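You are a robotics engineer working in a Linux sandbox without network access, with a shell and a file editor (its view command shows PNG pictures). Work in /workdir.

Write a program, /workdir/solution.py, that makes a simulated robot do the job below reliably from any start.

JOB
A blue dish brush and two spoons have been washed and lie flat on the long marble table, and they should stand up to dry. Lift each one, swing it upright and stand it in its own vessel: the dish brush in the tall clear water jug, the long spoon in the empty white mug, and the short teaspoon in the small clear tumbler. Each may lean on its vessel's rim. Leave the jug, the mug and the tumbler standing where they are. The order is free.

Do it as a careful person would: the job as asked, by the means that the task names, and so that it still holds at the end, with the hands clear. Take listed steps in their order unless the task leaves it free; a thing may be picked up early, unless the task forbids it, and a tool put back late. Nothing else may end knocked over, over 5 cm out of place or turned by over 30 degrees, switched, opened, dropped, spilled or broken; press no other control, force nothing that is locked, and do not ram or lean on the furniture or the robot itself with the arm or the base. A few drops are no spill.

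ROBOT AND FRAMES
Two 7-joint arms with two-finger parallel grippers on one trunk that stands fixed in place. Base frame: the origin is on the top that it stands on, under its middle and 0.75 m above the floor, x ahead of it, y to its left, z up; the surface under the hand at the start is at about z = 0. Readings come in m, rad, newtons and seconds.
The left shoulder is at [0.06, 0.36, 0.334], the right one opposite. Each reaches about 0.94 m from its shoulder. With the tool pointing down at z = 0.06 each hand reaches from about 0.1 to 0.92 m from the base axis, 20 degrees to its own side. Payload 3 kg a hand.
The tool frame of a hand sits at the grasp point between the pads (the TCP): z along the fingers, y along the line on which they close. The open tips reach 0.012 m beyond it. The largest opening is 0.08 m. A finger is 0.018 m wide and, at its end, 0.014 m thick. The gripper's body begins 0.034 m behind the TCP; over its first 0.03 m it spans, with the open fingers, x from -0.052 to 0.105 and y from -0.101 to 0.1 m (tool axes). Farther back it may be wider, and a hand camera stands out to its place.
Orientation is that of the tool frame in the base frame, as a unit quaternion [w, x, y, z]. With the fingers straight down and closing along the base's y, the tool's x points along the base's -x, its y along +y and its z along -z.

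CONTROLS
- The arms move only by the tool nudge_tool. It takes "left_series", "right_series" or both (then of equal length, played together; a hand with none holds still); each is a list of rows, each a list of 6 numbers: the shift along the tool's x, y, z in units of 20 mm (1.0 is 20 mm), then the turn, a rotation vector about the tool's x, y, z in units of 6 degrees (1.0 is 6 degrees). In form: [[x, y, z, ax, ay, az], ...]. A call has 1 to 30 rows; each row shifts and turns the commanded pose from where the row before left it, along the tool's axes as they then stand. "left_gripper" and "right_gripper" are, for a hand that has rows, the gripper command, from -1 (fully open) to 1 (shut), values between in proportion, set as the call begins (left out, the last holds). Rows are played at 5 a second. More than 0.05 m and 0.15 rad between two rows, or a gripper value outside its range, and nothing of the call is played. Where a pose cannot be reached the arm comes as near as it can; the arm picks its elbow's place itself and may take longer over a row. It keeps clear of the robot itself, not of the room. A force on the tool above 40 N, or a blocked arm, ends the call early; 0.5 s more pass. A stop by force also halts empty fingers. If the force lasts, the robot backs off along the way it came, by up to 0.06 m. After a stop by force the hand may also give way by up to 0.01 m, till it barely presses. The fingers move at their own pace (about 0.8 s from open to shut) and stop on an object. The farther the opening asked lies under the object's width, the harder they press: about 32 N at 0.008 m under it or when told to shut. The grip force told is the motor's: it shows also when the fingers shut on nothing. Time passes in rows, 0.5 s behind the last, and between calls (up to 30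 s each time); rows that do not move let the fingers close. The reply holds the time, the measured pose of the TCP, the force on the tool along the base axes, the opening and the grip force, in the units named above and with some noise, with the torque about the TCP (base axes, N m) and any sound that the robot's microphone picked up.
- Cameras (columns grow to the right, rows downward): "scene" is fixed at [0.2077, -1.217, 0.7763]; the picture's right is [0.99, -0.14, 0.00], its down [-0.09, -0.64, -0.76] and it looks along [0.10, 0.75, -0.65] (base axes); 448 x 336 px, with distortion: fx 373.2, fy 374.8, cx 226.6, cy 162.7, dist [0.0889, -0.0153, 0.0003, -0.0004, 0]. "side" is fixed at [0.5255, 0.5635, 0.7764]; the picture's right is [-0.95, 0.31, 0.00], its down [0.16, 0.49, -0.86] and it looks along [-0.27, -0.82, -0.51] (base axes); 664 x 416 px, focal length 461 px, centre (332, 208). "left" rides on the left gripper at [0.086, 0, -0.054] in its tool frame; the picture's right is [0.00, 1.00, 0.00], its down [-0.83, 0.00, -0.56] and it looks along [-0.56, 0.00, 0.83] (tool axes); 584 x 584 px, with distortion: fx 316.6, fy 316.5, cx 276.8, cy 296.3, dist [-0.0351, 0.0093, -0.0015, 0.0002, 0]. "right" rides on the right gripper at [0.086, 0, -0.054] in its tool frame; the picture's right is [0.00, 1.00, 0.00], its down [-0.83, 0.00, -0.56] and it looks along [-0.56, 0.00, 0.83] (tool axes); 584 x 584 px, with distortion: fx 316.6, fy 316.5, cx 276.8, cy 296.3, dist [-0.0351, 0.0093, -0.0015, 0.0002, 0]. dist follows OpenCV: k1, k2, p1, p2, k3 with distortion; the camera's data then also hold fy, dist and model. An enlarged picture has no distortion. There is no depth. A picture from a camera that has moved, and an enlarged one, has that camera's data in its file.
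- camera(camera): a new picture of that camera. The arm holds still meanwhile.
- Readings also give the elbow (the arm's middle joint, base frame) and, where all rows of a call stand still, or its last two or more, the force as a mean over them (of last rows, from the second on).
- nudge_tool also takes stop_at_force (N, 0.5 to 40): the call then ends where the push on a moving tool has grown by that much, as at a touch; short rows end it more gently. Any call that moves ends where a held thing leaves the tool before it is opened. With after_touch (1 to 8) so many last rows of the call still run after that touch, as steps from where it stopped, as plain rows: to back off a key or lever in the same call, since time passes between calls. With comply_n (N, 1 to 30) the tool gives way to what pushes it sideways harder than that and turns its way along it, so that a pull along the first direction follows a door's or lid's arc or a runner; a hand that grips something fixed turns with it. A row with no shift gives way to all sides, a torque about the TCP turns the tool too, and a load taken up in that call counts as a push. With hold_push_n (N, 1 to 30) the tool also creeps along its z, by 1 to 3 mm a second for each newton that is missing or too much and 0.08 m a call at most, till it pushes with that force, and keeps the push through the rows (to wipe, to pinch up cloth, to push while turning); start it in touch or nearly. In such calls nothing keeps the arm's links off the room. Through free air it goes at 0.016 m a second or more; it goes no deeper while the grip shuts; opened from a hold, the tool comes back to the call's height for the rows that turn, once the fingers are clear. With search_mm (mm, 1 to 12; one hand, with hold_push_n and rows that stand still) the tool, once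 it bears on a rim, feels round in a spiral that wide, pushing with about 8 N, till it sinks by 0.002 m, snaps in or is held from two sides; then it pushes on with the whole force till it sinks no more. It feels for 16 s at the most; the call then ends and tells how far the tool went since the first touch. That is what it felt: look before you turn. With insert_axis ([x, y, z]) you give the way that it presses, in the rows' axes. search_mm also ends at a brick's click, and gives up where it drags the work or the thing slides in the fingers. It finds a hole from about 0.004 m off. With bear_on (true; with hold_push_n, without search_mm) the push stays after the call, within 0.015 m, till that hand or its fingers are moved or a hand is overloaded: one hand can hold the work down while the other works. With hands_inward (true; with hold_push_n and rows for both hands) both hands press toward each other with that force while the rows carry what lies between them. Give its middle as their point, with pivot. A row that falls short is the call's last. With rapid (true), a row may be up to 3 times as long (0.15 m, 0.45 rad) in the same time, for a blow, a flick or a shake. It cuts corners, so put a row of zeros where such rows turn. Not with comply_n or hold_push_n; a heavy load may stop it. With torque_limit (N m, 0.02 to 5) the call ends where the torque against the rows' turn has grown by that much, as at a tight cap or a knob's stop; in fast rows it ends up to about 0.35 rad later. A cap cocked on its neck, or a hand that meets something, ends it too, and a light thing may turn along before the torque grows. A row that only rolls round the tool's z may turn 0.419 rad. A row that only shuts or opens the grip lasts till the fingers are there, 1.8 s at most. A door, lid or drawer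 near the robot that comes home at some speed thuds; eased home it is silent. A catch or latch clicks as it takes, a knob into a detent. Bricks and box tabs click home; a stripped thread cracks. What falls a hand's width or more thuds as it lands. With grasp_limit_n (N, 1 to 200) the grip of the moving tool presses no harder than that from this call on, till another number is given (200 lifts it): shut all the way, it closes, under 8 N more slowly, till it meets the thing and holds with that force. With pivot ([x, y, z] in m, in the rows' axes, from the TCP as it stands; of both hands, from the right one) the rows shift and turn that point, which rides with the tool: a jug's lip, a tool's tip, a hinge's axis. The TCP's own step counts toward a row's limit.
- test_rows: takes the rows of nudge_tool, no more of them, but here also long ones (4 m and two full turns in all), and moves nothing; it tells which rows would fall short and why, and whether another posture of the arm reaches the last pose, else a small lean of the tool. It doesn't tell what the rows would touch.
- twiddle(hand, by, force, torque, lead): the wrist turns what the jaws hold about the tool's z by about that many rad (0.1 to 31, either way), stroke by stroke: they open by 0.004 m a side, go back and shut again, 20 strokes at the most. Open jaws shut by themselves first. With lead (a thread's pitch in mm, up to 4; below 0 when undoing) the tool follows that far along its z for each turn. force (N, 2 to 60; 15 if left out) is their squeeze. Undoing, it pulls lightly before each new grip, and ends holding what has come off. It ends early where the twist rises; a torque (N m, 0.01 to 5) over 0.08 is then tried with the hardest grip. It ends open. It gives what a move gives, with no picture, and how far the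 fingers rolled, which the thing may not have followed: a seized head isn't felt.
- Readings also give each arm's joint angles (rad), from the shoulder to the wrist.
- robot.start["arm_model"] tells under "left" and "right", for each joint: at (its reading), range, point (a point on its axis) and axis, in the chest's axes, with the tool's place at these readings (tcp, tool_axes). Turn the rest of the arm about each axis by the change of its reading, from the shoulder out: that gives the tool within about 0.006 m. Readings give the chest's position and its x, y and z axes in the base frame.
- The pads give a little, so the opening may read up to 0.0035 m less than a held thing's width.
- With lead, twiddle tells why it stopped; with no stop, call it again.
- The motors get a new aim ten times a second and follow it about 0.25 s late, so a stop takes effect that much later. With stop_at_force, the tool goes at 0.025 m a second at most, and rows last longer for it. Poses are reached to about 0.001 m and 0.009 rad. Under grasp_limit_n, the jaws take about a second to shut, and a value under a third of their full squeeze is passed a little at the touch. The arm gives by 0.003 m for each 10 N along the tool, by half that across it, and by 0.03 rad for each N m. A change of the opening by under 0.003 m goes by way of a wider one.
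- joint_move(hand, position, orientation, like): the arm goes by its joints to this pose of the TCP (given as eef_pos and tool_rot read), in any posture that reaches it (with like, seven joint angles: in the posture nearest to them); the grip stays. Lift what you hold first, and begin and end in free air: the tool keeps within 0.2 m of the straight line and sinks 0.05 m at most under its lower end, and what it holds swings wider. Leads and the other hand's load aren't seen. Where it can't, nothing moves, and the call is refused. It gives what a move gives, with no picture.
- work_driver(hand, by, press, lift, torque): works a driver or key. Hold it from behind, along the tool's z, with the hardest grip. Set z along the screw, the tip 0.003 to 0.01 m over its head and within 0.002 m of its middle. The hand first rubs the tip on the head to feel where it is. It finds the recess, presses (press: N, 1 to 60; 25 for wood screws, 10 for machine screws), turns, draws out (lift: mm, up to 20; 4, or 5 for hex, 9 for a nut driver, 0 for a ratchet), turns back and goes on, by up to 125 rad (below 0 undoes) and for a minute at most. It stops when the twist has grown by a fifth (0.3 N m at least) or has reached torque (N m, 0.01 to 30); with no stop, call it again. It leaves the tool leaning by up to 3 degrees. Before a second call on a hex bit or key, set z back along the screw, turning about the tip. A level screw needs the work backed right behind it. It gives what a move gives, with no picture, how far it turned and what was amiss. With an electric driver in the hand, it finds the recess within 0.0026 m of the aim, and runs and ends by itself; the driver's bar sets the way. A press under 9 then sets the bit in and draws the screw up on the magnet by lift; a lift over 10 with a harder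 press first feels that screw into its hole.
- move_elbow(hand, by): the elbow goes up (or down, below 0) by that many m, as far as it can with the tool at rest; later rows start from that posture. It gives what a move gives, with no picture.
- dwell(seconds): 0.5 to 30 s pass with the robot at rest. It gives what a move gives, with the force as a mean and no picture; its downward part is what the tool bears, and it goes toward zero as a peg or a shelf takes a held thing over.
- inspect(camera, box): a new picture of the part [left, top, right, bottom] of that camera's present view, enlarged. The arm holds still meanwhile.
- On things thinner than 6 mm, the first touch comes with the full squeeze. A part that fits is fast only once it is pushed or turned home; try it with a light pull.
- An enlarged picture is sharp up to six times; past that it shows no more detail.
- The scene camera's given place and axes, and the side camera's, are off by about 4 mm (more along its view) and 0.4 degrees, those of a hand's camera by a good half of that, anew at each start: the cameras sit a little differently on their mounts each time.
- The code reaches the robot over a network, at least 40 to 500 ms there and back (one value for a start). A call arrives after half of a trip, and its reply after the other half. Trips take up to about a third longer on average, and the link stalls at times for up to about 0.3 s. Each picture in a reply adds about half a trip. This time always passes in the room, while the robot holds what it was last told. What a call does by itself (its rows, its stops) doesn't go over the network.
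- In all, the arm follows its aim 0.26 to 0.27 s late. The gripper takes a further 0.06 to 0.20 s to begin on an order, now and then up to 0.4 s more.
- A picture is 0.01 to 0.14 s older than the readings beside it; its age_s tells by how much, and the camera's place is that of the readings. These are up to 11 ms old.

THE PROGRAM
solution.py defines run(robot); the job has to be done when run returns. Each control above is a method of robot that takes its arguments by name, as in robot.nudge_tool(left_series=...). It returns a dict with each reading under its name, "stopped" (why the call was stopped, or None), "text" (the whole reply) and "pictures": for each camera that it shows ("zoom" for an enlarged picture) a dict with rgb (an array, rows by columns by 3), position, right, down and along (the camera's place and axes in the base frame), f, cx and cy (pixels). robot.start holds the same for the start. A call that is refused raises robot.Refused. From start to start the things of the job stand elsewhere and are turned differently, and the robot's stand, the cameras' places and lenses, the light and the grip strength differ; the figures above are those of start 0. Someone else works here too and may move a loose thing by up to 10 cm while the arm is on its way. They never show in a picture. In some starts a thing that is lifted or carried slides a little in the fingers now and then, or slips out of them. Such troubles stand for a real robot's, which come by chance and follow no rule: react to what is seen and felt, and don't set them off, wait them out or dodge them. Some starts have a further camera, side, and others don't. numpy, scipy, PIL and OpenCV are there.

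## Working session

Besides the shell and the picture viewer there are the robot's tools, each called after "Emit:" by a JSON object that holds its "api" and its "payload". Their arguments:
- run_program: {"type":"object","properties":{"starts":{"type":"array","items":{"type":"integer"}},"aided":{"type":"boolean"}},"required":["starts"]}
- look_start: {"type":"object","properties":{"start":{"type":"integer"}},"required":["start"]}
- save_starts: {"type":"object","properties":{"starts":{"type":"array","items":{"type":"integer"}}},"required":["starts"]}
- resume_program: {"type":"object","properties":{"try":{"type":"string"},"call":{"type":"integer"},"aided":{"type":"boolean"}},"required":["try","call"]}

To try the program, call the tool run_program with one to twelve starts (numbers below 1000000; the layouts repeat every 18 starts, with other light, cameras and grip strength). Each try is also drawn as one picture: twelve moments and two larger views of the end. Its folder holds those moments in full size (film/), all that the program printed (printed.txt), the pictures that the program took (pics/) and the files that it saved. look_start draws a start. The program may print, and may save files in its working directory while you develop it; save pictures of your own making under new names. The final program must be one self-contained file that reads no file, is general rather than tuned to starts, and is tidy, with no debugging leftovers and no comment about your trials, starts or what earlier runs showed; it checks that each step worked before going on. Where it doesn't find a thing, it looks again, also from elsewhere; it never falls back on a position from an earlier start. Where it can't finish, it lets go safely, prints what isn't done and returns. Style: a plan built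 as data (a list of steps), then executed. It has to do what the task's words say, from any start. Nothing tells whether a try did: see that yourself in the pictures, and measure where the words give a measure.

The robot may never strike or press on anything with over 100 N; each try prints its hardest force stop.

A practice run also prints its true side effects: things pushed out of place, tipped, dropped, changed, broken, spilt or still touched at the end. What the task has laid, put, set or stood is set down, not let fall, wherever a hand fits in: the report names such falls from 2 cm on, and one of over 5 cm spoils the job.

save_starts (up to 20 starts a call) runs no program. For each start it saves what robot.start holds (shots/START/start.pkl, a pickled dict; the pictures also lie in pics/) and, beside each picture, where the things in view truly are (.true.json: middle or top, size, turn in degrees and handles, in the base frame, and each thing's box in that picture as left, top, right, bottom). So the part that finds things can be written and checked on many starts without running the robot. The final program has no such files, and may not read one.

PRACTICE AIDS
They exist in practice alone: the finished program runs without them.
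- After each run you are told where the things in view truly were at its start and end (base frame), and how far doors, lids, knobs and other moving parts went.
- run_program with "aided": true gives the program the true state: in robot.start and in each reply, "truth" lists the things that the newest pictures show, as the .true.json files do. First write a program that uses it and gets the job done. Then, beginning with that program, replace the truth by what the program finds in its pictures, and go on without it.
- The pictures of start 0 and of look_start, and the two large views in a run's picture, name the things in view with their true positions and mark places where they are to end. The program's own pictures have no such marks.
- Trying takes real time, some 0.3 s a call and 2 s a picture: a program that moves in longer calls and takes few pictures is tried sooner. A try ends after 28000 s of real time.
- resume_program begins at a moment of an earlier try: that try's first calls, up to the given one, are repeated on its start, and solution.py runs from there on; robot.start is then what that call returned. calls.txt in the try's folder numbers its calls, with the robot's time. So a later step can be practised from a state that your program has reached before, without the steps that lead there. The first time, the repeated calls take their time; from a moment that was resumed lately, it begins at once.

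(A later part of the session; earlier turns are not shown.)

```bash
cd /workdir && sed -n 860,1260p solution.py
```

```text
PLATES = [np.array([(x, y + side * half, z) for x, half in ((-0.095, 0.02), (-0.079, 0.067), (0.063, 0.095), (0.082, 0.075))
                    for side in (-1, 1) for z in (0, 0.008)]) for y in (-0.36, 0.36)]
PLATE_SIDES = [np.array([(x, y + side * (half + out), z) for x, half in ((-0.079, 0.067), (0.063, 0.095))
                         for out in (-0.004, 0.003) for z in (0, 0.008)]) for y in (-0.36, 0.36) for side in (-1, 1)]
FIXTURES = pedestal(-0.36) + pedestal(0.36) + [np.vstack([ring(0.046, 14), ring(0.046, 14) + 0.04 * UP]),
                                               np.vstack([ring(0.022, 8), ring(0.022, 8) + 0.09 * UP]),
                                               np.array([(x, y, z) for x in (-0.128, 0.08) for y in (-0.034, 0.034) for z in (0.07, 0.105)])]
BASES = np.array([(x, y, z, r) for y in (-0.36, 0.36) for x, z, r in ((0.06, 0.05, 0.07), (0.06, 0.14, 0.062), (-0.02, 0.05, 0.07))]
                 + [(*p, r) for a, b, r in MAST for p in np.linspace(a, b, int(np.linalg.norm(np.subtract(a, b)) / r / 1.2) + 1)])


def edge_layers(colours, blur, sharp=False):
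    """Lightness, blueness against the marble's, and the way that edges run (as cosine and sine of twice their normal's angle, fading where they are faint).
    If only sharp ones are to count, shadows and the marble's veins drop out."""
    detail, faint = (colours - cv2.GaussianBlur(colours, (0, 0), 2), 0.007) if sharp else (colours, 0.02)
    x, y = (cv2.Sobel(detail, -1, k, 1 - k, scale=1 / 8) for k in (1, 0))
    cos, sin, strength = (cv2.GaussianBlur(part.mean(-1), (0, 0), blur) for part in (x * x - y * y, 2 * x * y, x * x + y * y + faint ** 2))
    soft = cv2.GaussianBlur(colours, (0, 0), 0.85 * blur - 0.5)
    light, blue = soft.mean(-1), soft[..., 2] - soft[..., 0]
    return np.dstack([light, blue - np.median(blue[light >= np.percentile(light, 65)]), cos / strength, sin / strength])


def lookup(layer, pixels):
    """The values of a picture's layer at these places; zero outside."""
    flat = np.pad(pixels.reshape(-1, 2).astype(np.float32), ((0, -(pixels.size // 2) % 1024), (0, 0))).reshape(-1, 1024, 2)
    values = cv2.remap(layer, flat, None, cv2.INTER_LINEAR)
    return values.reshape(-1, *layer.shape[2:])[:pixels.size // 2].reshape(pixels.shape[:-1] + layer.shape[2:])


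class Sight(View):
    """A picture, in shades that do not depend on the light, with the parts that the robot hides."""

    def __init__(self, picture, camera, state, enlarged=False):
        super().__init__(picture)
        self.enlarged = enlarged
        self.hand = compose((self.axes, self.eye), inverse((CAMERA_AXES, CAMERA_PLACE)))
        self.frame = np.zeros(self.rgb.shape[:2], np.uint8)
        self.frame[4:-4, 4:-4] = 1
        if camera in OTHER:
            self.frame[max(int(self.centre[1] + 0.734 * self.focal[1]), 0):] = 0
        self.shown, self.layers = self.frame * (1 - self.robot_outline(camera, state)), {}

    def colours(self, blur=0.0):
        return np.log(cv2.GaussianBlur(self.rgb.astype(np.float32), (0, 0), np.hypot(blur, 0.7)) + 6)

    def tint(self):
        """Red against green and green against blue, nought on the marble."""
        colours = self.colours(1.0)
        light, tint = colours.mean(-1), colours[..., :2] - colours[..., 1:]
        usable = tint[(light > np.median(light)) & (self.rgb.max(-1) < 250)]
        return tint - np.median(usable[usable.sum(1) < np.percentile(usable.sum(1), 45)], 0)

    def robot_outline(self, camera, state):
        mask = np.zeros(self.rgb.shape[:2], np.uint8)
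        clouds = FIXTURES + (PLATE_SIDES if self.enlarged else PLATES)
        balls = [np.c_[np.linspace(*MAST[0][:2], 60), np.full(60, 0.021)]]
        for arm in OTHER:
            q, width = state[arm + '_joint angles'], state[arm + '_grip_width']
            parts = BALLS[BALLS[:, 0] < 6] if arm == camera else np.vstack([BALLS, finger_balls(width)])
            balls.append(np.c_[ball_places(arm, q, parts)[0], parts[:, 4] + 0.006])
            if arm == camera:
                rot, pos = self.hand
                for levels in (((0.013, 0, 0.016), (-0.013, 0, 0.018)), ((-0.012, 0.006, 0.018), (-0.036, 0.012, 0.032))):
                    clouds += [pos + np.array([(x, side * (width / 2 + y), z) for z, *ys in levels for y in ys for x in (-0.011, 0.011)]) @ rot.T
                               for side in (-1, 1)]
        balls, (rows, columns) = np.vstack(balls), mask.shape
        rays = unit(self.rays(grid_of((1.5, 1.5), (columns, rows), 4)[..., :2]))
        far = np.linalg.norm(balls[:, :3] - self.eye, axis=1)
        off = np.arccos(np.clip(rays @ unit(balls[:, :3] - self.eye).T, -1, 1)) - np.arcsin(np.minimum(balls[:, 3] / far, 1))
        mask[cv2.resize(off.min(1).reshape(len(range(2, rows + 1, 4)), -1), (columns, rows)) < 0] = 1
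        for cloud in clouds:
            ahead = cloud[(cloud - self.eye) @ self.axes[:, 2] > 0.01]
            if len(ahead) > 2:
                cv2.fillConvexPoly(mask, cv2.convexHull(self.project(ahead).round().astype(np.int32)), 1)
        return mask

    def hide(self, outline):
        corners = [self.project(outline).round().astype(np.int32)]
        cv2.polylines(cv2.fillPoly(self.shown, corners, 0), corners, True, 0, 12)

    def sample(self, layer, points):
        return lookup(layer, self.project(points))

    def box_round(self, points):
        """A square of the picture round those of these points that it shows; None if that is not worth enlarging."""
        pixels = self.project(points[self.sample(self.shown, points) > 0, None] + ring(0.036, 8)).reshape(-1, 2)
        half = max(np.ptp(pixels, axis=0).max() / 2, 50) if len(pixels) else np.inf
        if half > 200:
            return None
        middle = np.clip((pixels.min(0) + pixels.max(0)) / 2, half, len(self.rgb) - 1 - half)
        return np.r_[middle - half, middle + half].round().astype(int).tolist()

    def across(self, starts, ends):
        """Where pieces of edge appear, and their normals: outward, if the inside is on their left."""
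        first, second = self.project(starts), self.project(ends)
        return (first + second) / 2, unit(second - first)[..., ::-1] * [-1, 1]

    def cues(self, starts, ends):
        """For pieces of edge: where they appear, and how the picture there agrees with each cue. From close by, sharpness tells more than shade."""
        middle, normal = self.across(starts, ends)
        scale = self.focal[0] / np.median(np.linalg.norm(starts[::8] - self.eye, axis=-1))
        blur = round(scale / 900) if self.enlarged else 1 + np.digitize(scale, [1580, 2530])
        if blur not in self.layers:
            self.layers[blur] = (4096 * edge_layers(self.colours(), blur, self.enlarged)).astype(np.int16)
        inner, on, outer = (lookup(self.layers[blur], middle + side * 2 * blur * normal) / 4096 for side in (-1, 0, 1))
        aligned = on[..., 2] * (2 * normal[..., 0] ** 2 - 1) + on[..., 3] * 2 * normal.prod(-1)
        step, line = outer[..., 0] - inner[..., 0], np.minimum(inner[..., 0], outer[..., 0]) - on[..., 0]
        faint, dark, line, blue = np.tanh([step / 0.1, step / 0.4, line / 0.15, (inner[..., 1] - outer[..., 1]) / 0.25])
        dark += 0.35 * (blur - 1) * (aligned - dark)
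        if self.enlarged:
            off_marble = np.clip(2 * np.abs(outer[..., 1] + 0.08) - 0.32, 0, 1)
            aligned = dark = aligned - off_marble
        return middle, np.stack([aligned, faint, dark, line, blue], -1)

    def nearest_edges(self, middle, normal):
        """The sharpest change of colour close to each of these places, to a fraction of a pixel."""
        steps = np.arange(-4, 4.1, 0.25)
        profiles = lookup(np.exp(self.colours()), middle[:, None] + steps[:, None] * normal[:, None])
        change = np.linalg.norm(profiles[:, 4:] - profiles[:, :-4], axis=-1) * np.exp(-(steps[2:-2] / 4) ** 2)
        peak = np.maximum(change - 0.7 * change.max(1, keepdims=True), 0) + 1e-6
        return middle + (peak @ steps[2:-2] / peak.sum(1))[:, None] * normal


def well_seen(ray, reach):
    """How well something on the table shows at the end of this ray: best from near and from above."""
    far = np.linalg.norm(ray, axis=-1)
    return np.clip(2.7 * (1 - far / reach), 0, 1) * np.clip(4 * (-ray[..., 2] / far - 0.6), 0, 1)


def grid_of(low, high, step, height=0.0):
    x, y = np.meshgrid(np.arange(low[0], high[0], step), np.arange(low[1], high[1], step))
    return np.stack([x, y, np.full_like(x, height)], -1)


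def find_table(sights):
    """Lays the table's outline where the pictures show most marble inside it and least round it."""
    step = 0.01
    cells = grid_of((-0.9, -1.5), (0.9, 1.5), step)
    votes, weights = 0, 0.3
    for sight in sights:
        marble = np.clip((0.28 - np.linalg.norm(sight.tint(), axis=-1)) / 0.08, -1, 1)
        weight = sight.sample(sight.shown, cells) * (sight.eye[2] / np.linalg.norm(cells - sight.eye, axis=-1)) ** 2
        votes, weights = votes + weight * sight.sample(marble, cells), weights + weight
    evidence = (votes / weights).astype(np.float32)
    size = np.round(2 * Table.HALF / step).astype(int)
    inside, around = (cv2.boxFilter(evidence, -1, tuple(size + rim), normalize=False, borderType=cv2.BORDER_CONSTANT) for rim in (1, 17))
    score = 2 * inside - around
    score[(np.abs(cells[..., :2]) > Table.HALF - [0.05, 0.4]).any(-1)] = -np.inf
    return Table(cells.reshape(-1, 3)[score.argmax()])


def find_boxes(sights, table):
    """Solids for the boxes: where every picture shows the orange of their lids at a lid's height, and that cannot be the floor."""
    step, top = 0.005, 0.09
    cells = grid_of(table.centre[:2] - Table.HALF, table.centre[:2] + Table.HALF, step, top)
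    votes, weights = 0, 0.2
    for sight in sights:
        orange = (sight.tint() > [0.12, 0.3]).all(-1).astype(np.float32)
        ray = (cells - sight.eye) / (sight.eye[2] - top)
        over_table = (table.local(cells + top * ray) > 0.01 - Table.HALF).all(-1)
        weight = over_table * sight.sample(sight.shown, cells) / np.linalg.norm(ray, axis=-1) ** 3
        votes, weights = votes + weight * sight.sample(orange, cells), weights + weight
    lids = cv2.morphologyEx((votes > 0.62 * weights).astype(np.uint8), cv2.MORPH_OPEN, np.ones((4, 4)))
    solids = []
    for outline in cv2.findContours(lids, cv2.RETR_EXTERNAL, cv2.CHAIN_APPROX_SIMPLE)[0]:
        centre, size, angle = cv2.minAreaRect(outline)
        if min(size) * step > 0.11:
            solids.append(block(cells[0, 0, :2] + step * np.array(centre), top + 0.004, 0, step * (np.array(size) + 1) / 2, np.radians(angle)))
    return solids


# ---------------------------------------------------------------- how the things look
# Kinds of edge, as mixtures of the cues: runs this way, faintly darker inside, much darker inside, dark line, bluer inside.
STEEL, BLUE, GLASS, SHADED, GLAZE = np.array([(0.55, 0, 0.45, 0, 0), (0.45, 0, 0.1, 0, 0.45), (0.45, 0, 0, 0.55, 0), (0.55, 0.45, 0, 0, 0), (0.8, -0.2, 0, 0, 0)])
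# Rings that show on a vessel: radius, height, kind, and how far a spout stands out opposite the handle.
RINGS = {'water jug': ((0.049, 0.209, GLASS, 0.013), (0.0475, 0.0, SHADED, 0)), 'tumbler': ((0.039, 0.091, GLASS, 0), (0.0262, 0.003, GLASS, 0)),
         'mug': ((0.0345, 0.093, SHADED, 0), (0.04, 0.093, GLAZE, 0))}
# How well a thing agrees with its edges in a clear picture.
CLEAR = {'water jug': 0.7, 'tumbler': 0.72, 'mug': 0.75, 'dish brush': 0.8, 'spoon': 0.66, 'teaspoon': 0.66}


def edges_of(name, eyes):
    """The starts, ends and kinds of the pieces of a thing's edges, as seen from each of these points of its own frame."""
    if name in VESSELS:
        angle = np.linspace(0, 2 * np.pi, 33)
        spout = np.exp(-((angle[:, None] - np.pi) / 0.34) ** 2)
        rings = np.array([(radius + out * spout) * heading(angle) + height * UP for radius, height, _, out in RINGS[name]])
        return rings[:, :-1].reshape(1, -1, 3), rings[:, 1:].reshape(1, -1, 3), np.repeat([ring[2] for ring in RINGS[name]], 32, 0)
    spine = UTENSILS[name].spine
    x, wide, middle, thick, waist = np.insert(spine, range(1, len(spine)), (spine[1:] + spine[:-1]) / 2, 0).T
    line = np.c_[x, 0 * x, waist]
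    right = unit(np.cross(np.gradient(line, axis=0), eyes[:, None] - line))
    sides = []
    for out in (right, -right):
        radii = np.stack(np.broadcast_arrays(0, wide, np.abs(middle + np.sign(out[..., 2]) * thick - waist)), -1)
        sides.append(line + radii * unit(radii * out))
    corners = np.concatenate([sides[0], sides[1][:, ::-1]], 1)
    return corners, np.roll(corners, -1, 1), np.tile(BLUE if name == 'dish brush' else STEEL, (corners.shape[1], 1))


def edges_at(sight, name, rot, pos):
    """The edges of a thing in each of these poses, in the base frame."""
    starts, ends, kinds = edges_of(name, ((sight.eye - pos)[:, None] @ rot)[:, 0])
    return *(points @ np.swapaxes(rot, 1, 2) + pos[:, None] for points in (starts, ends)), kinds


def agreement(sight, name, rot, pos, mask=None):
    """For each of these poses of a thing: how much the picture speaks for it, and the share of its edges that are in view."""
    starts, ends, kinds = edges_at(sight, name, rot, pos)
    middle, cues = sight.cues(starts, ends)
    scores, shown = dot(cues, kinds), lookup(sight.shown if mask is None else mask, middle)
    if name in UTENSILS:
        opposite = np.roll(np.arange(len(kinds))[::-1], -1)
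        scores, shown = scores - 0.8 * np.maximum(scores - scores[:, opposite], 0), shown * shown[:, opposite]
    return (scores * shown).mean(1), shown.mean(1)


def climb(merit, start, spread, rng, rounds, count):
    """The values round these with the highest merit, and that merit."""
    cloud = start + spread * np.vstack([0 * start, rng.normal(size=(3 * count, len(start)))])
    for shrink in 0.3 * 0.75 ** np.arange(rounds):
        merits = merit(cloud)
        order = np.argsort(-merits)[:count // 6]
        elite = cloud[order]
        parents = np.tile(elite, (5, 1))
        steps = rng.uniform(-0.5, 0.5, (len(parents), 1)) * (rng.permutation(parents) - parents) + shrink * spread * rng.normal(size=parents.shape)
        cloud = np.vstack([elite, parents + steps])
    return elite[0], merits[order[0]]


# ---------------------------------------------------------------- finding the things
# quality: how well the edges that are in view agree, one in a clear picture; view: how much was in view, one for a whole and near sight.
Match = namedtuple('Match', 'quality view spot')
CELL = 0.003


def flat_edges(name, sights, cells):
    """The pictures laid on one level: the way that edges run there, the way in which it gets lighter or less blue, and what is in view."""
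    total, weights = np.zeros((*cells.shape[:2], 5), np.float32), np.full((*cells.shape[:2], 1), 0.02, np.float32)
    for sight in sights:
        far = np.linalg.norm(cells - sight.eye, axis=-1)
        weight = sight.sample(sight.shown, cells) * (0.3 * (sight.eye[2] - cells[..., 2]) / np.maximum(far, 0.3) / far) ** 2
        if weight.any():
            blur = 0.35 * CELL * sight.focal[0] / np.average(far, weights=weight)
            layers = edge_layers(sight.sample(sight.colours(blur), cells), 1)
            shade = -layers[..., 1] if name == 'dish brush' else layers[..., 0]
            slope = np.dstack([cv2.Sobel(shade, -1, k, 1 - k, scale=1 / 8) for k in (1, 0)])
            slope /= np.sqrt(dot(slope, slope) + (0.1 if name in UTENSILS else 0.03) ** 2)[..., None]
            total += weight[..., None] * np.dstack([layers[..., 2:], slope, np.ones_like(shade)])
            weights += weight[..., None]
    return total / weights


def likely_spots(name, sights, low, high, free, count):
    """The spots within these bounds where the pictures, laid flat, are most like a thing's outline from above."""
    starts, ends, kinds = (part.reshape(-1, part.shape[-1]) for part in edges_of(name, 10 * UP[None]))
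    reach, levels = int(np.linalg.norm(starts[:, :2], axis=1).max() / CELL) + 2, np.round(starts[:, 2] / 0.08)
    cells = grid_of(low - reach * CELL, high + reach * CELL, CELL)
    yaws = np.radians(np.arange(0, 360, {'mug': 360, 'tumbler': 360, 'water jug': 20}.get(name, 6)))
    sums = np.zeros((len(yaws), 2, *np.subtract(cells.shape[:2], 2 * reach)), np.float32)
    for which in levels == np.unique(levels)[:, None]:
        layers = flat_edges(name, sights, cells + starts[which, 2].mean() * UP) * free(cells)[..., None]
        for k, rot in enumerate(turned(UP, yaws)):
            (x, y, _), (column, row, _) = unit((ends - starts) @ rot.T).T, np.round((starts + ends) / 2 @ rot.T / CELL + reach).astype(int).T
            mixes = np.c_[y * y - x * x, -2 * x * y, y, -x] * np.repeat(np.c_[kinds[:, 0], kinds[:, [1, 2, 4]].sum(1)], 2, 1)
            outline = np.zeros((2 * reach + 1, 2 * reach + 1, 5), np.float32)
            np.add.at(outline, (row[which], column[which]), np.c_[mixes, np.ones(len(x))][which])
            sums[k] += [cv2.matchTemplate(layers[..., part], outline[..., part], cv2.TM_CCORR) for part in (slice(4), 4)]
    scores, cells = sums[:, 0] / (sums[:, 1] + 0.2 * len(starts)), cells[reach:-reach, reach:-reach]
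    best, yaws, spots = scores.max(0), yaws[scores.argmax(0)], []
    while len(spots) < count and best.max() > 0.05:
        at = np.unravel_index(best.argmax(), best.shape)
        spots.append(Spot(cells[at], yaws[at]))
        best[(np.linalg.norm(cells - cells[at], axis=-1) < 0.02) & (np.cos(yaws - yaws[at]) > 0.9)] = 0
    return spots


def shown_part(name, spot, sights):
    """The middle of what these pictures show of a utensil, in its own frame, and the share of it that they show."""
    if name in VESSELS or not sights:
        return np.zeros(3), 1
    shown = np.max([sight.sample(sight.shown, points_of(name, spot)) for sight in sights], 0) + 0.01
    return np.average(sections(name, 12)[0], 0, shown) * [1, 0, 0], max(shown.mean(), 0.25)


def match(name, sights, spot, rng, rounds):
    """Fits a thing to each picture near this spot, as each camera is a little off, and takes the mean."""
    def rate(sight, values):
        return agreement(sight, name, *compose((turned(UP, values[:, 3]), values[:, :3]), shifted(resting(name, spot.lie), -middle)))

    def merit(values):
        score, share = rate(sight, values)
        return score - 0.25 * share - 0.004 * (((values - start) / spread) ** 2).sum(1)

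    middle, part = shown_part(name, spot, sights)
    start = np.r_[spot.centre + lying(spot)[0] @ middle, spot.yaw]
    spread, fits = np.array([0.003, 0.003, 0.0015, {'water jug': 0.15}.get(name, 0.035 / part)]), [(0, 0.1, start)]
    for sight in sights:
        if rate(sight, start[None])[1][0] > 0.05:
            values = climb(merit, start, spread, rng, rounds, (12 + 12 * rounds) * (3 if sight.enlarged else 1))[0]
            near = 0.35 / max(np.linalg.norm(sight.eye - spot.centre), 0.25)
            fits.append((*(near * rating[0] for rating in rate(sight, values[None])), values))
    scores, views, values = zip(*fits)
    x, y, _, yaw = np.average(values, 0, np.maximum(scores, 1e-3) ** 2)
    return Match(sum(scores) / sum(views) / CLEAR[name], sum(views), Spot([x, y, 0] - turned(UP, yaw) @ middle, yaw, spot.lie))


def same_spot(name, first, second, tolerance, sights=()):
    """Whether two spots of a thing agree, as far as these pictures show it."""
    middle, part = shown_part(name, second, sights)
    moved = np.linalg.norm(first.centre - second.centre + (lying(first)[0] - lying(second)[0]) @ middle)
    return moved < tolerance and (name in VESSELS or np.cos(first.yaw - second.yaw) > np.cos(0.175 / part))


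def find(name, sights, low, high, free, rng, last=None):
    """The best match of a thing within these bounds, on the part of the table that is free for it; in doubt, where it last was."""
    def promise(found):
        stays = last is not None and same_spot(name, found.spot, last, 0.008) and found.spot.lie == last.lie
        return (found.quality - 0.55 - 0.08 * bool(found.spot.lie) + 0.18 * stays) * found.view

    spots = likely_spots(name, sights, low, high, free, 20 if (high - low).max() > 0.15 else 5)
    spots = [spot for spot in spots if free(points_of(name, spot)).mean() > 0.7]
    rough = sorted((match(name, sights, spot, rng, 1) for spot in spots), key=lambda found: (found.quality - 0.4) * found.view)
    fine = [match(name, sights, spot, rng, 5) for spot in [found.spot for found in rough if found.view > 0.12][-5:] + [last] * bool(last)]
    if fine and name in UTENSILS:
        spot = max(fine, key=promise).spot
        fine += [match(name, sights, spot._replace(lie=lie), rng, 5) for lie in UTENSILS[name].lies]
    return max(fine, key=promise, default=Match(0, 0, last))


def surface_points(first, second):
    """The places of the upright edges that two pictures from side by side both show, and the area that each stands for."""
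    focal, base = 300, second.eye - first.eye
    down = unit(np.cross(first.axes[:, 2], base))
    rays = grid_of((-1.2, -0.9), (0.9, 0.8), 1 / focal, 1) @ np.c_[unit(base), down, np.cross(unit(base), down)].T
    views = [sight.sample(sight.colours() - sight.colours().mean(), sight.eye + rays) for sight in (first, second)]
    shift = cv2.StereoSGBM_create(0, 96, 7, 300, 2000, 1, 31, 20, 60, 1).compute(*np.clip(90 * np.array(views) + 150, 0, 255).astype(np.uint8)) / 16
    across, along = (np.abs(cv2.Sobel(views[0], -1, k, 1 - k, scale=1 / 8)).max(-1) for k in (1, 0))
    good = (shift > 4) & (across > np.maximum(0.02, 0.6 * along)) & (first.sample(first.shown, first.eye + rays) > 0)
    pixel = np.linalg.norm(base) / shift[good]
    return first.eye + rays[good] * focal * pixel[:, None], pixel ** 2


def standing(name, pair, spot, bounds):
    """The area of what these pictures show in and over the mouth of a utensil's vessel, which stands at this spot within these walls."""
    vessel, (points, areas) = VESSELS[HOMES[name]], surface_points(*pair)
    rim = edges_at(pair[0], HOMES[name], *(part[None] for part in lying(spot)))[0][0, :32]
    off_rim = np.min([rod_distance(pair[0].project(points), *pair[0].project(ends)) for ends in zip(rim, np.roll(rim, 1, 0))], 0) > 9
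    out, high = np.linalg.norm((points - spot.centre)[:, :2], axis=1) - vessel.inner, points[:, 2] - vessel.top
    over = (high > 0.006) & (out < 0.012 + 0.8 * high) & (points[:, 2] < vessel.floor + length_of(name) + 0.005)
    inside = (high > -0.04) & (out < -0.012) & (high <= 0.006) & (name in SPOONS)
    return areas[(over | inside) & off_rim & (np.minimum(points - bounds[0], bounds[1] - points)[:, :2].min(1) > 0.025)].sum()


def seat_seen(name, sights, width, old, rng):
    """How a utensil sits in the hand that took these pictures, with this opening, and how well they agree with that."""
    def seat_at(values):
        back, pitch, roll, skew, x, y = values.T
        return Seat(back, pitch, roll, skew, old.pivot + np.stack([x * np.cos(pitch), y, -x * np.sin(pitch)], -1))

    def poses_at(values, sight):
        rot, pos = seated(name, seat_at(values))
        return sight.hand[0] @ rot, sight.hand[1] + pos @ sight.hand[0].T

    def rate(values):
        return np.mean([agreement(sight, name, *poses_at(values, sight), sight.frame) for sight in sights], 0)

    def merit(values):
        score, share = rate(values)
        return score - 0.45 * CLEAR[name] * share - 0.004 * (((values - start) / spread) ** 2).sum(1) - (np.abs(values[:, 1] - old.pitch) > 1.4)

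    def outline(values, sight):
        return sight.across(*(part[0] for part in edges_at(sight, name, *poses_at(values[None], sight))[:2]))

    def misses(values):
        middle, normal = outline(values, sights[0])
        return np.r_[np.ravel(dot(middle - edges, normal) * lookup(sights[0].frame, edges)), (values - start) / spread]

    spread, fits = np.array([0.006, 0.4, 0.04 if name == 'dish brush' else 0.2, 0.025, 0.002, 0.002]), []
    points, wide, thick = section(name, old.back + np.array([-0.008, 0.008]))
    for turn in range(4):
        roll = (round(old.roll / (np.pi / 2)) + turn) % 4 * np.pi / 2
        start = np.array([old.back, old.pitch - 0.1, roll, np.sin(roll) * np.diff(points[:, 2])[0] / 0.016, 0, 0])
        misfit = abs(np.log((2 * np.hypot(wide * np.cos(roll), thick * np.sin(roll)).mean() + 0.001) / (width + 0.002)))
        if misfit < 0.6:
            values, best = climb(merit, start, spread, rng, 12, 480)
            fits.append((best - 0.1 * misfit - 0.02 * bool(turn), values, start))
    if not fits:
        return old, 0
    _, values, start = max(fits, key=lambda fit: fit[0])
    for _ in range(3):
        edges = np.array([sight.nearest_edges(*outline(values, sight)) for sight in sights])
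        values = least_squares(misses, values, x_scale=spread, loss='soft_l1', f_scale=0.7).x
    score, share = rate(values[None])
    return seat_at(values * [1, 1, 1, 1, 0, 0]), score[0] / (share[0] + 0.05) / CLEAR[name]


# ---------------------------------------------------------------- the job
FOLDED = np.array([0, -0.7, 0, 2.25, 0, 1.55, 0])
```

```bash
cd /workdir && sed -n 1260,1620p solution.py
```

```text
FOLDED = np.array([0, -0.7, 0, 2.25, 0, 1.55, 0])
EMPTY, ON_EDGE = 0.0005, 0.0032  # openings under which the fingers hold nothing, or a spoon by its thin side
BRINK = 0.13  # nothing is lifted nearer to the table's edge than this
Pick = namedtuple('Pick', 'cost arm grasp way')
Goal = namedtuple('Goal', 'cost spot skims')
Shift = namedtuple('Shift', 'cost pick way spot skims')


class Scene:
    """What is known of the things, and the ways that it leaves the arms."""

    def __init__(self, rig):
        self.rig, self.table, self.clutter = rig, None, []
        self.spots, self.stood, self.failed = {}, set(), {arm: [] for arm in OTHER}
        self.arms, self.parks, self.arm, self.held, self.eyes = [], {}, None, None, []

    def solids(self, without):
        """All that is in the way. A vessel that is yet to be found may be anywhere."""
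        found = [solid for name, spot in self.spots.items() if name not in without for solid in solids_of(name, spot)]
        anywhere = [block(self.table.place([0.18, 0]), vessel.top + 0.03, 0, Table.HALF - [0.18, 0]) for name, vessel in VESSELS.items() if name not in self.spots]
        return found + anywhere + self.clutter + [stood_solid(name, self.spots[HOMES[name]].centre) for name in sorted(self.stood)]

    def find(self, name, sights, without, last, within=0.03, refuted=()):
        """The best match of a thing this close to where it last was, or else on the open table."""
        others = [(other, spot) for other, spot in self.spots.items() if other != name and other not in without]
        taken = self.clutter + [block(spot.centre, 1, VESSELS[other].outer) if other in VESSELS else solids_of(other, spot)[0]
                                for other, spot in [*others, *product([name], refuted)]]

        def free(points):
            return np.min([block_distance(points, solid) for solid in taken] + [self.table.inset(points) + 0.04], 0) > 0.004

        bounds = self.table.place(np.array([-Table.HALF, [Table.HALF[0], Table.OPEN]])) if last is None else last.centre + [[-within], [within]]
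        return find(name, sights, bounds.min(0)[:2], bounds.max(0)[:2], free, self.rig.rng, last)

    def space(self, arm, without=(), width=None, load=None):
        other = self.rig.q(OTHER[arm]) if arm == self.arm else self.parks[OTHER[arm]]
        return Space(arm, self.rig.q(arm), other, self.table, self.solids(without), width or self.rig.width(arm), load, self.failed[arm])

    def choose_parks(self):
        """Ranks the arms by their nearness to the work, and finds each a posture out of the way."""
        work = self.table.place([0, -0.25])
        self.arms = sorted(OTHER, key=lambda arm: np.linalg.norm(SHOULDER * MIRROR[arm] - work))
        for self.arm in self.arms:
            q = FOLDED + np.outer(np.linspace(-2.6, 2.6, 27), np.eye(7)[0])
            places = ball_places(self.arm, q, BALLS[BALLS[:, 0] >= 2])[..., :2]
            away = np.min([np.linalg.norm(places - point[:2], axis=-1) for point in (work, 0 * UP)], (0, 2)) - 0.02 * np.abs(q[:, 0]) + 1
            self.parks[self.arm] = q[np.argmax(np.where(self.space(self.arm).gap(q, TRAVEL) > 0, away, 0))]

    def picks(self, arm, name, grasps, height, most):
        """Ways for an arm to come down on a utensil with one of these grasps, best first."""
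        space = self.space(arm, [name], UTENSILS[name].opening)
        options = descents(space, name, self.spots[name], grasps, height)
        return [Pick(way.cost, arm, options[way.index][2], way) for way in clear_ways(space, options, CLOSE, most=most)]

    def inset(self, name, spot):
        return self.table.inset(spot.centre + np.outer([-0.35, 0.35], length_of(name) * heading(spot.yaw))).min()

    def lifting_pick(self, able, name):
        picks = (pick for arm, grasps in able.items() for pick in self.picks(arm, name, grasps, lift_height(name), 18))
        return next((pick for pick in picks if pick.cost < 10), None)

    def placing(self, arm, name, seat, reached=None):
        """The best way for an arm to stand a utensil in its vessel, with its stance, or None; on from a pose of it that the hand has reached."""
        vessel, centre, space = VESSELS[HOMES[name]], self.spots[HOMES[name]].centre, self.space(arm, [name], UTENSILS[name].opening)
        options = [(placing_path(seat_hold(name, seat), vessel, stance, centre), cost, stance) for stance, cost in stances(name, vessel, centre, self.table.bounds)]
        if reached is None:
            ways = clear_ways(space, options, CLOSE)
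        else:
            aim = self.rig.aim[arm]
            options = [([aim, *path[1:]], cost + 30 * apart(aim, path[reached]), stance) for path, cost, stance in options if apart(aim, path[reached]) < 0.04]
            ways = clear_ways(space, options, CLOSE / 2, space.q)
        return (ways[0], options[ways[0].index][2]) if ways else None

    def able_grips(self, name):
        """The arms and the places on its handle by which a utensil can be stood in its vessel."""
        return ((arm, back) for arm in self.arms for back in UTENSILS[name].grips
                if self.placing(arm, name, seat_of(name, lifting_grasps(name)[0]._replace(back=back))))

    def able_grasps(self, name):
        grips = list(self.able_grips(name))
        return {arm: [grasp for grasp in lifting_grasps(name) if (arm, grasp.back) in grips] for arm, _ in grips}

    def bars(self, name):
        """Whether this utensil, once it stands, would leave no way to the vessel of another."""
        others = [other for other in HOMES if other != name and other not in self.stood and any(self.able_grips(other))]
        self.stood.add(name)
        barred = not all(any(self.able_grips(other)) for other in others)
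        self.stood.remove(name)
        return barred

    def clearance(self, name, moves, turns):
        """For moves of a lying utensil: its gap to all else along the way, and the room for a hand over it at the end."""
        here, share, along = self.spots[name], np.linspace(0, 1, 13)[:, None, None], sections(name, 7)[0][:, :1]
        points = (here.centre + share * moves)[:, :, None] + along * heading(here.yaw + share[..., 0] * turns)[:, :, None]
        clear = np.min([block_distance(points, solid) for solid in self.solids([name, self.held])] + [self.table.inset(points) + 0.01]
                       + [rod_distance(points, *MAST[3][:2]) - MAST[3][2]], (0, 3))
        hand = points[-1] + 0.09 * UP
        return clear, np.min([foot_distance(hand) - 0.015, *(rod_distance(hand, a, b) - radius for a, b, radius in MAST[2:])], (0, 2))

    def free_spots(self, able, name):
        """Clear spots round a utensil; those where one of these arms could lift it are the cheapest."""
        here = self.spots[name]
        moves = np.vstack([0 * UP] + [ring(far, 12 if far < 0.15 else 20) for far in (0.04, 0.08, 0.12, 0.17, 0.23, 0.31)])
        moves, turns = np.repeat(moves, 15, 0), np.tile(np.radians(np.arange(-175, 176, 25)), len(moves))
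        clear, room = self.clearance(name, moves, turns)
        usable = np.flatnonzero((clear[-1] > 0.03) & (room > -0.01))
        costs = 8 * np.linalg.norm(moves, axis=1) + 0.7 * np.abs(turns) + 40 * np.clip(0.06 - np.minimum(clear[-1], room + 0.02), 0, 0.1)
        skims = clear.min(0) >= np.minimum(clear[0] - 0.002, 0.028)
        goals = [Goal(costs[i] + 3 * (not skims[i]), here._replace(centre=here.centre + moves[i], yaw=here.yaw + turns[i]), skims[i]) for i in usable]
        costs = np.array([goal.cost for goal in goals])
        totals = np.full(len(goals), np.inf)
        for arm, grasps in able.items():
            paths = [plumb_path(name, grasps[0], goal.spot, lift_height(name)) for goal in goals]
            for way in clear_ways(self.space(arm, [name], UTENSILS[name].opening), list(zip(paths, costs + 2 * self.arms.index(arm))), 0.012, most=80):
                totals[way.index] = min(totals[way.index], way.cost)
        brink = np.array([np.interp(self.inset(name, goal.spot), [0, BRINK, BRINK + 0.01, BRINK + 0.06], [16, 6, 1, 0]) for goal in goals])
        places = np.c_[8 * moves, 0.7 * heading(turns)][usable]
        onward = (2 * cross_distance(places, places) + totals - costs + brink).min(1, initial=20)
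        totals = np.where(np.isfinite(totals), totals, 25 + 0.5 * costs + onward) + brink
        return [goals[i]._replace(cost=totals[i]) for i in np.argsort(totals)[:150]]

    def layings(self, arm, name, grasp, goals, height):
        """Ways for an arm that holds a utensil in this grasp to lay it at one of these goals."""
        options = [(plumb_path(name, grasp, goal.spot, height), goal.cost) for goal in goals]
        return clear_ways(self.space(arm, [name], UTENSILS[name].opening), options, CLOSE, most=1)

    def shifting(self, able, name):
        """A pick anywhere on a utensil, and a way to take it to a better spot: skimming the table if it can be."""
        picks = [pick._replace(cost=pick.cost + 2 * rank) for rank, arm in enumerate(self.arms)
                 for pick in self.picks(arm, name, shifting_grasps(name), HOVER, 120)]
        kinds = {}
        for pick in sorted(picks, key=lambda pick: pick.cost):
            kinds.setdefault((pick.arm, *np.round(pick.way.first / 1.2), round(pick.grasp.tilt * 2), round(pick.grasp.back / 0.04)), pick)
        goals = [goal for goal in self.free_spots(able, name) if apart(lying(goal.spot), lying(self.spots[name])) > 0.008]
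        near, options = [goal for goal in goals if goal.skims], []
        for pick in list(kinds.values())[:25] if goals else []:
            if any(shift.cost < pick.cost + goals[0].cost + 1 for shift in options):
                break
            skims = [(skim_path(pick.way.poses[-1], grasp_hold(name, settled(pick.grasp)), goal.spot), goal.cost) for goal in near]
            ways = clear_ways(self.space(pick.arm, [name], UTENSILS[name].opening), skims, CLOSE, pick.way.last, 1)
            options += [Shift(pick.cost + way.cost, pick, way, near[way.index].spot, True) for way in ways]
            if 0.38 < pick.grasp.back / length_of(name) < 0.5 and abs(pick.grasp.skew) < 0.3:
                ways = self.layings(pick.arm, name, pick.grasp, goals, 1.5 * HOVER)
                options += [Shift(pick.cost + way.cost + 6, pick, way, goals[way.index].spot, False) for way in ways]
        return min(options, key=lambda shift: shift.cost, default=None)

    def pulls(self, name):
        """Straight moves that take a utensil toward the open without touching other things, with their costs; best first."""
        moves = np.vstack([0 * UP] + [ring(far, 16) for far in (0.04, 0.08, 0.12, 0.16)])
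        clear, room = self.clearance(name, moves, np.zeros(len(moves)))
        costs = 40 * (np.clip(0.08 - clear[-1], 0, 1) + np.clip(0.1 - room, 0, 1)) + 10 * np.linalg.norm(moves, axis=1)
        useful = (clear.min(0) > np.minimum(clear[0] - 0.003, 0.022)) & (room > min(room[0] + 0.01, 0)) & moves.any(1)
        return [(moves[i], costs[i]) for i in np.argsort(costs) if useful[i]]

    def dragging(self, name):
        """A way and an arm that draw a utensil toward the open with one fingertip, or None."""
        options, pulls = [], self.pulls(name)
        for arm in self.arms:
            space = self.space(arm, [name], WIDE_OPEN)
            poses = pressings(space, name, self.spots[name], self.rig.rng)
            groups = ([(drag_path(pose, move), cost) for pose in poses for move, cost in pulls[first:first + 5]] for first in range(0, len(pulls), 5))
            options += [(way, arm) for way in next(filter(None, (clear_ways(space, drags, CLOSE) for drags in groups)), [])]
        return min(options, key=lambda option: option[0].cost, default=None)

    def seen_from(self, q, cells, reach):
        """How well the working hand's camera sees each cell of the table in each posture."""
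        axes, origins = link_frames(self.arm, q)
        eye = origins[:, 7] + axes[:, 7] @ CAMERA_PLACE
        ray = cells - eye[:, None]
        local, far = ray @ (axes[:, 7] @ CAMERA_AXES), np.linalg.norm(ray, axis=-1)
        across, down = local[..., 0] / np.maximum(local[..., 2], 1e-3), local[..., 1] / np.maximum(local[..., 2], 1e-3)
        inside = (np.abs(across) < 0.78) & (down > -0.8) & (down < 0.2) & ((np.abs(across) > 0.2) | (self.held is None))
        arms = [np.c_[ball_places(OTHER[self.arm], self.rig.q(OTHER[self.arm]), BALLS)[0], BALLS[:, 4]], BASES]
        arms += [np.r_[spot.centre + 0.045 * UP, 0.048] for name, spot in self.spots.items() if name == 'mug']
        own = BALLS[BALLS[:, 0] <= 4]
        for k, places in enumerate(ball_places(self.arm, q, own)):
            balls = np.vstack(arms + [np.c_[places, own[:, 4]]])
            offset = balls[:, :3] - eye[k]
            along = np.clip(unit(ray[k]) @ offset.T, 0, far[k][:, None])
            inside[k] &= (dot(offset, offset) - 2 * along * (unit(ray[k]) @ offset.T) + along ** 2 > balls[:, 3] ** 2).all(1)
        return inside * well_seen(ray, reach)

    def lookout(self, space, cells, need, reach):
        """The posture from which the hand camera sees most of the cells that need a look."""
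        rng, count = self.rig.rng, 500
        target = cells[rng.choice(len(cells), count, p=need / need.sum())]
        eye = target + np.c_[rng.normal(0, 0.09, (count, 2)), rng.uniform(0.42 * reach, min(0.9 * reach, 0.5), count)]
        rot, pos = camera_pose(eye, target + np.c_[rng.normal(0, 0.06, (count, 2)), np.zeros(count)], heading(rng.uniform(0, 2 * np.pi, count)))
        q = postures(self.arm, rot, pos, ROLLS).reshape(count, -1, 7)
        effort = np.where(slack(q) > 0.2, np.linalg.norm(q - space.q, axis=-1), np.inf)
        q, effort = q[np.arange(count), effort.argmin(1)], effort.min(1)
        effort += sum(5 * np.exp(-np.linalg.norm(eye - earlier, axis=1) / 0.06) for earlier in self.eyes[-5:])
        keep = np.argsort(effort)[:min(250, np.isfinite(effort).sum())]
        keep = keep[space.gap(q[keep], TRAVEL) > 0]
        if not len(keep):
            raise Setback('there is no place to look from')
        best = keep[np.argmax((self.seen_from(q[keep], cells, reach) @ need + 0.01) / (1 + 0.12 * effort[keep]))]
        self.eyes.append(eye[best])
        return q[best]


class Job:
    """The steps of the job. Each checks what it did, and raises a Setback if that is not as planned."""

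    def __init__(self, robot):
        self.rig = Rig(robot)
        self.scene = Scene(self.rig)
        self.seat = self.pick = self.stance = None
        self.retreat, self.doubted, self.done = [], {*UTENSILS, *VESSELS}, set()
        self.put_off, self.rolled = Counter(), Counter()

    # ------------------------------------------------------------ moving
    @property
    def arm(self):
        return self.scene.arm

    @property
    def held(self):
        return self.scene.held

    def space(self):
        return self.scene.space(self.arm, [self.held], load=load_of(self.held, self.seat) if self.held else None)

    def use(self, arm):
        """Makes this the working arm, with the other one folded away."""
        self.scene.arm = OTHER[arm]
        if np.abs(self.rig.q(self.arm) - self.scene.parks[self.arm]).max() > 0.2:
            self.travel(self.scene.parks[self.arm])
        self.scene.arm = arm

    def travel(self, q):
        self.rig.travel(self.space(), q, self.check)

    def move(self, poses, step=0.02, **options):
        self.check(self.rig.slide(self.arm, poses, step, **options))

    def lose(self, name):
        """The held utensil is taken to be under where it was held, and in its vessel if that is near, till it is seen."""
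        scene, (rot, pos) = self.scene, compose(self.rig.pose(self.arm), seated(name, self.seat))
        scene.held, scene.spots[name] = None, Spot(pos * [1, 1, 0], np.arctan2(rot[1, 0], rot[0, 0]))
        if np.linalg.norm(scene.spots[name].centre - scene.spots[HOMES[name]].centre) < 0.11:
            scene.stood.add(name)
        self.doubted.add(name)

    def check(self, stopped=None):
        """What was held has to be in the hand still, and a move has to have come to its end."""
        if self.held and (self.rig.width(self.arm) < EMPTY or 'left the tool' in (self.rig.state['stopped'] or '')):
            name = self.held
            self.lose(name)
            raise Setback(f'the {name} slipped out of the fingers')
        if stopped:
            raise (self.bump if 'force' in stopped else Setback)(f'the {self.arm} hand did not get through: {stopped}')

    def bump(self, trouble):
        """The setback for a touch that was not expected: the vessels near the hand may have been moved."""
        hand = self.rig.pose(self.arm)[1] * [1, 1, 0]
        self.doubted |= {name for name in VESSELS.keys() & self.scene.spots if np.linalg.norm(self.scene.spots[name].centre - hand) < 0.3}
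        return Setback(trouble)

    def feel_down(self, pose, early, late):
        """Lowers the tool to this pose and on till it touches; tells how far above the pose that was, or None."""
        before = np.inf
        for high, step in ((early, 0.005), (-late, 0.0015)):
            while self.rig.slide(self.arm, [shifted(pose, high * UP)], step, stop_at_force=3):
                self.check()
                height = self.rig.pose(self.arm)[1][2] - pose[1][2]
                if abs(height) < 0.0015 or height > before - 0.0015:
                    return height
                before = height
        return None

    def back_off(self):
        """Takes the hand back along its way in, from where it now is; straight up if there is none."""
        poses, self.retreat = self.retreat, []
        height = self.rig.aim[self.arm][1][2]
        poses = [shifted(self.rig.aim[self.arm], HOVER * UP)] if poses is None else [pose for pose in poses if pose[1][2] > height]
        if poses:
            self.move(poses, 0.015)

    def let_go(self, opening):
        self.scene.held = None
        self.rig.grip(self.arm, opening)
        self.back_off()

    # ------------------------------------------------------------ looking
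    def look(self, at_load=False, earlier=()):
        """A picture from the working hand. A vessel that it should show, and does not, is doubted from now on."""
        sight = Sight(self.rig.picture(self.arm), self.arm, self.rig.state)
        if at_load:
            self.measure_seat([*earlier, sight])
        if self.held:
            rot, pos = compose(sight.hand, seated(self.held, self.seat))
            sight.hide(edges_at(sight, self.held, rot[None], pos[None])[0][0])
        for name in sorted(VESSELS.keys() - self.doubted):
            found = match(name, [sight], self.scene.spots[name], self.rig.rng, 4)
            if found.view > 0.9 and found.quality < 0.25:
                self.doubted.add(name)
        return sight

    def examine(self, name, sight, spot, enough):
        """The best match round this spot, and the picture for it: an enlarged one of a spoon that shows faintly or lies at an arm's foot."""
        found = self.scene.find(name, [sight], self.doubted, spot)
        faint = name in SPOONS and 0.3 < found.quality < enough
        if box := (faint or by_foot(name, spot)) and sight.box_round(points_of(name, spot)):
            sight = Sight(self.rig.enlargement(self.arm, box), self.arm, self.rig.state, enlarged=True)
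            found = self.scene.find(name, [sight], self.doubted, spot, 0.07)
        return found, sight

    def go_and_look(self, cells, need, reach=0.8):
        """Takes the hand camera to where it sees most of the cells that need a look; to another such place if it cannot get there."""
        for left in (2, 1, 0):
            held = self.held
            try:
                self.travel(self.scene.lookout(self.space(), cells, need, reach))
                return self.look()
            except Setback:
                if held != self.held or not left:
                    raise

    def look_at(self, points, reach):
        return self.go_and_look(points, np.ones(len(points)), 0.65 if self.held else reach)

    def look_further(self, sights, height, near=None):
        """A picture of what these have not shown of the table at this height; first of the open part, or of that near a spot."""
        cells = self.scene.table.cells(0.045)
        need = np.interp(self.scene.table.local(cells)[:, 1], [0.1, 0.35], [1, 0.1])
        if near:
            need *= 0.02 + np.exp(-np.linalg.norm(cells - near.centre, axis=1) ** 2 / 0.03)
        cells = cells + height * UP
        for sight in sights:
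            need *= 1 - 0.7 * sight.sample(sight.shown, cells) * well_seen(cells - sight.eye, 0.8)
        return self.go_and_look(cells, need)

    def survey(self):
        """Finds the table, what stands in the way, and the things of the job."""
        scene, sights = self.scene, []
        fixed = [Sight(picture, camera, self.rig.start) for camera, picture in self.rig.start['pictures'].items()]
        scene.table = find_table(fixed)
        scene.choose_parks()
        self.use(scene.arms[0])
        for _ in range(7):
            sights.append(self.look_further(sights, 0))
        scene.table = find_table(fixed + sights)
        scene.clutter = [*find_boxes(fixed + sights, scene.table), block(scene.table.place([0.16, Table.OPEN + 0.22]), 0.27, 0, (0.22, 0.22))]
        for name in [*VESSELS, *UTENSILS]:
            self.locate(name, sights, 4)

    def confirm(self, name, guess, sights, reaches):
        """Looks at a guessed spot from close by; tells the match there, and whether the guess or a second look bears it out."""
        for reach in reaches:
            sights.append(self.look_at(points_of(name, guess.spot), reach))
            found, sight = self.examine(name, sights[-1], guess.spot, 1.55 - guess.quality)
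            if found.quality < 0.52 or found.view < (0.45 if sight.enlarged else 0.3):
                break
            if guess.quality + found.quality > (1.3 if sight.enlarged else 1.55) and same_spot(name, guess.spot, found.spot, 0.012, [sight]):
                return found, True
            if not sight.enlarged:
                break
            guess = found
        return found, False
```

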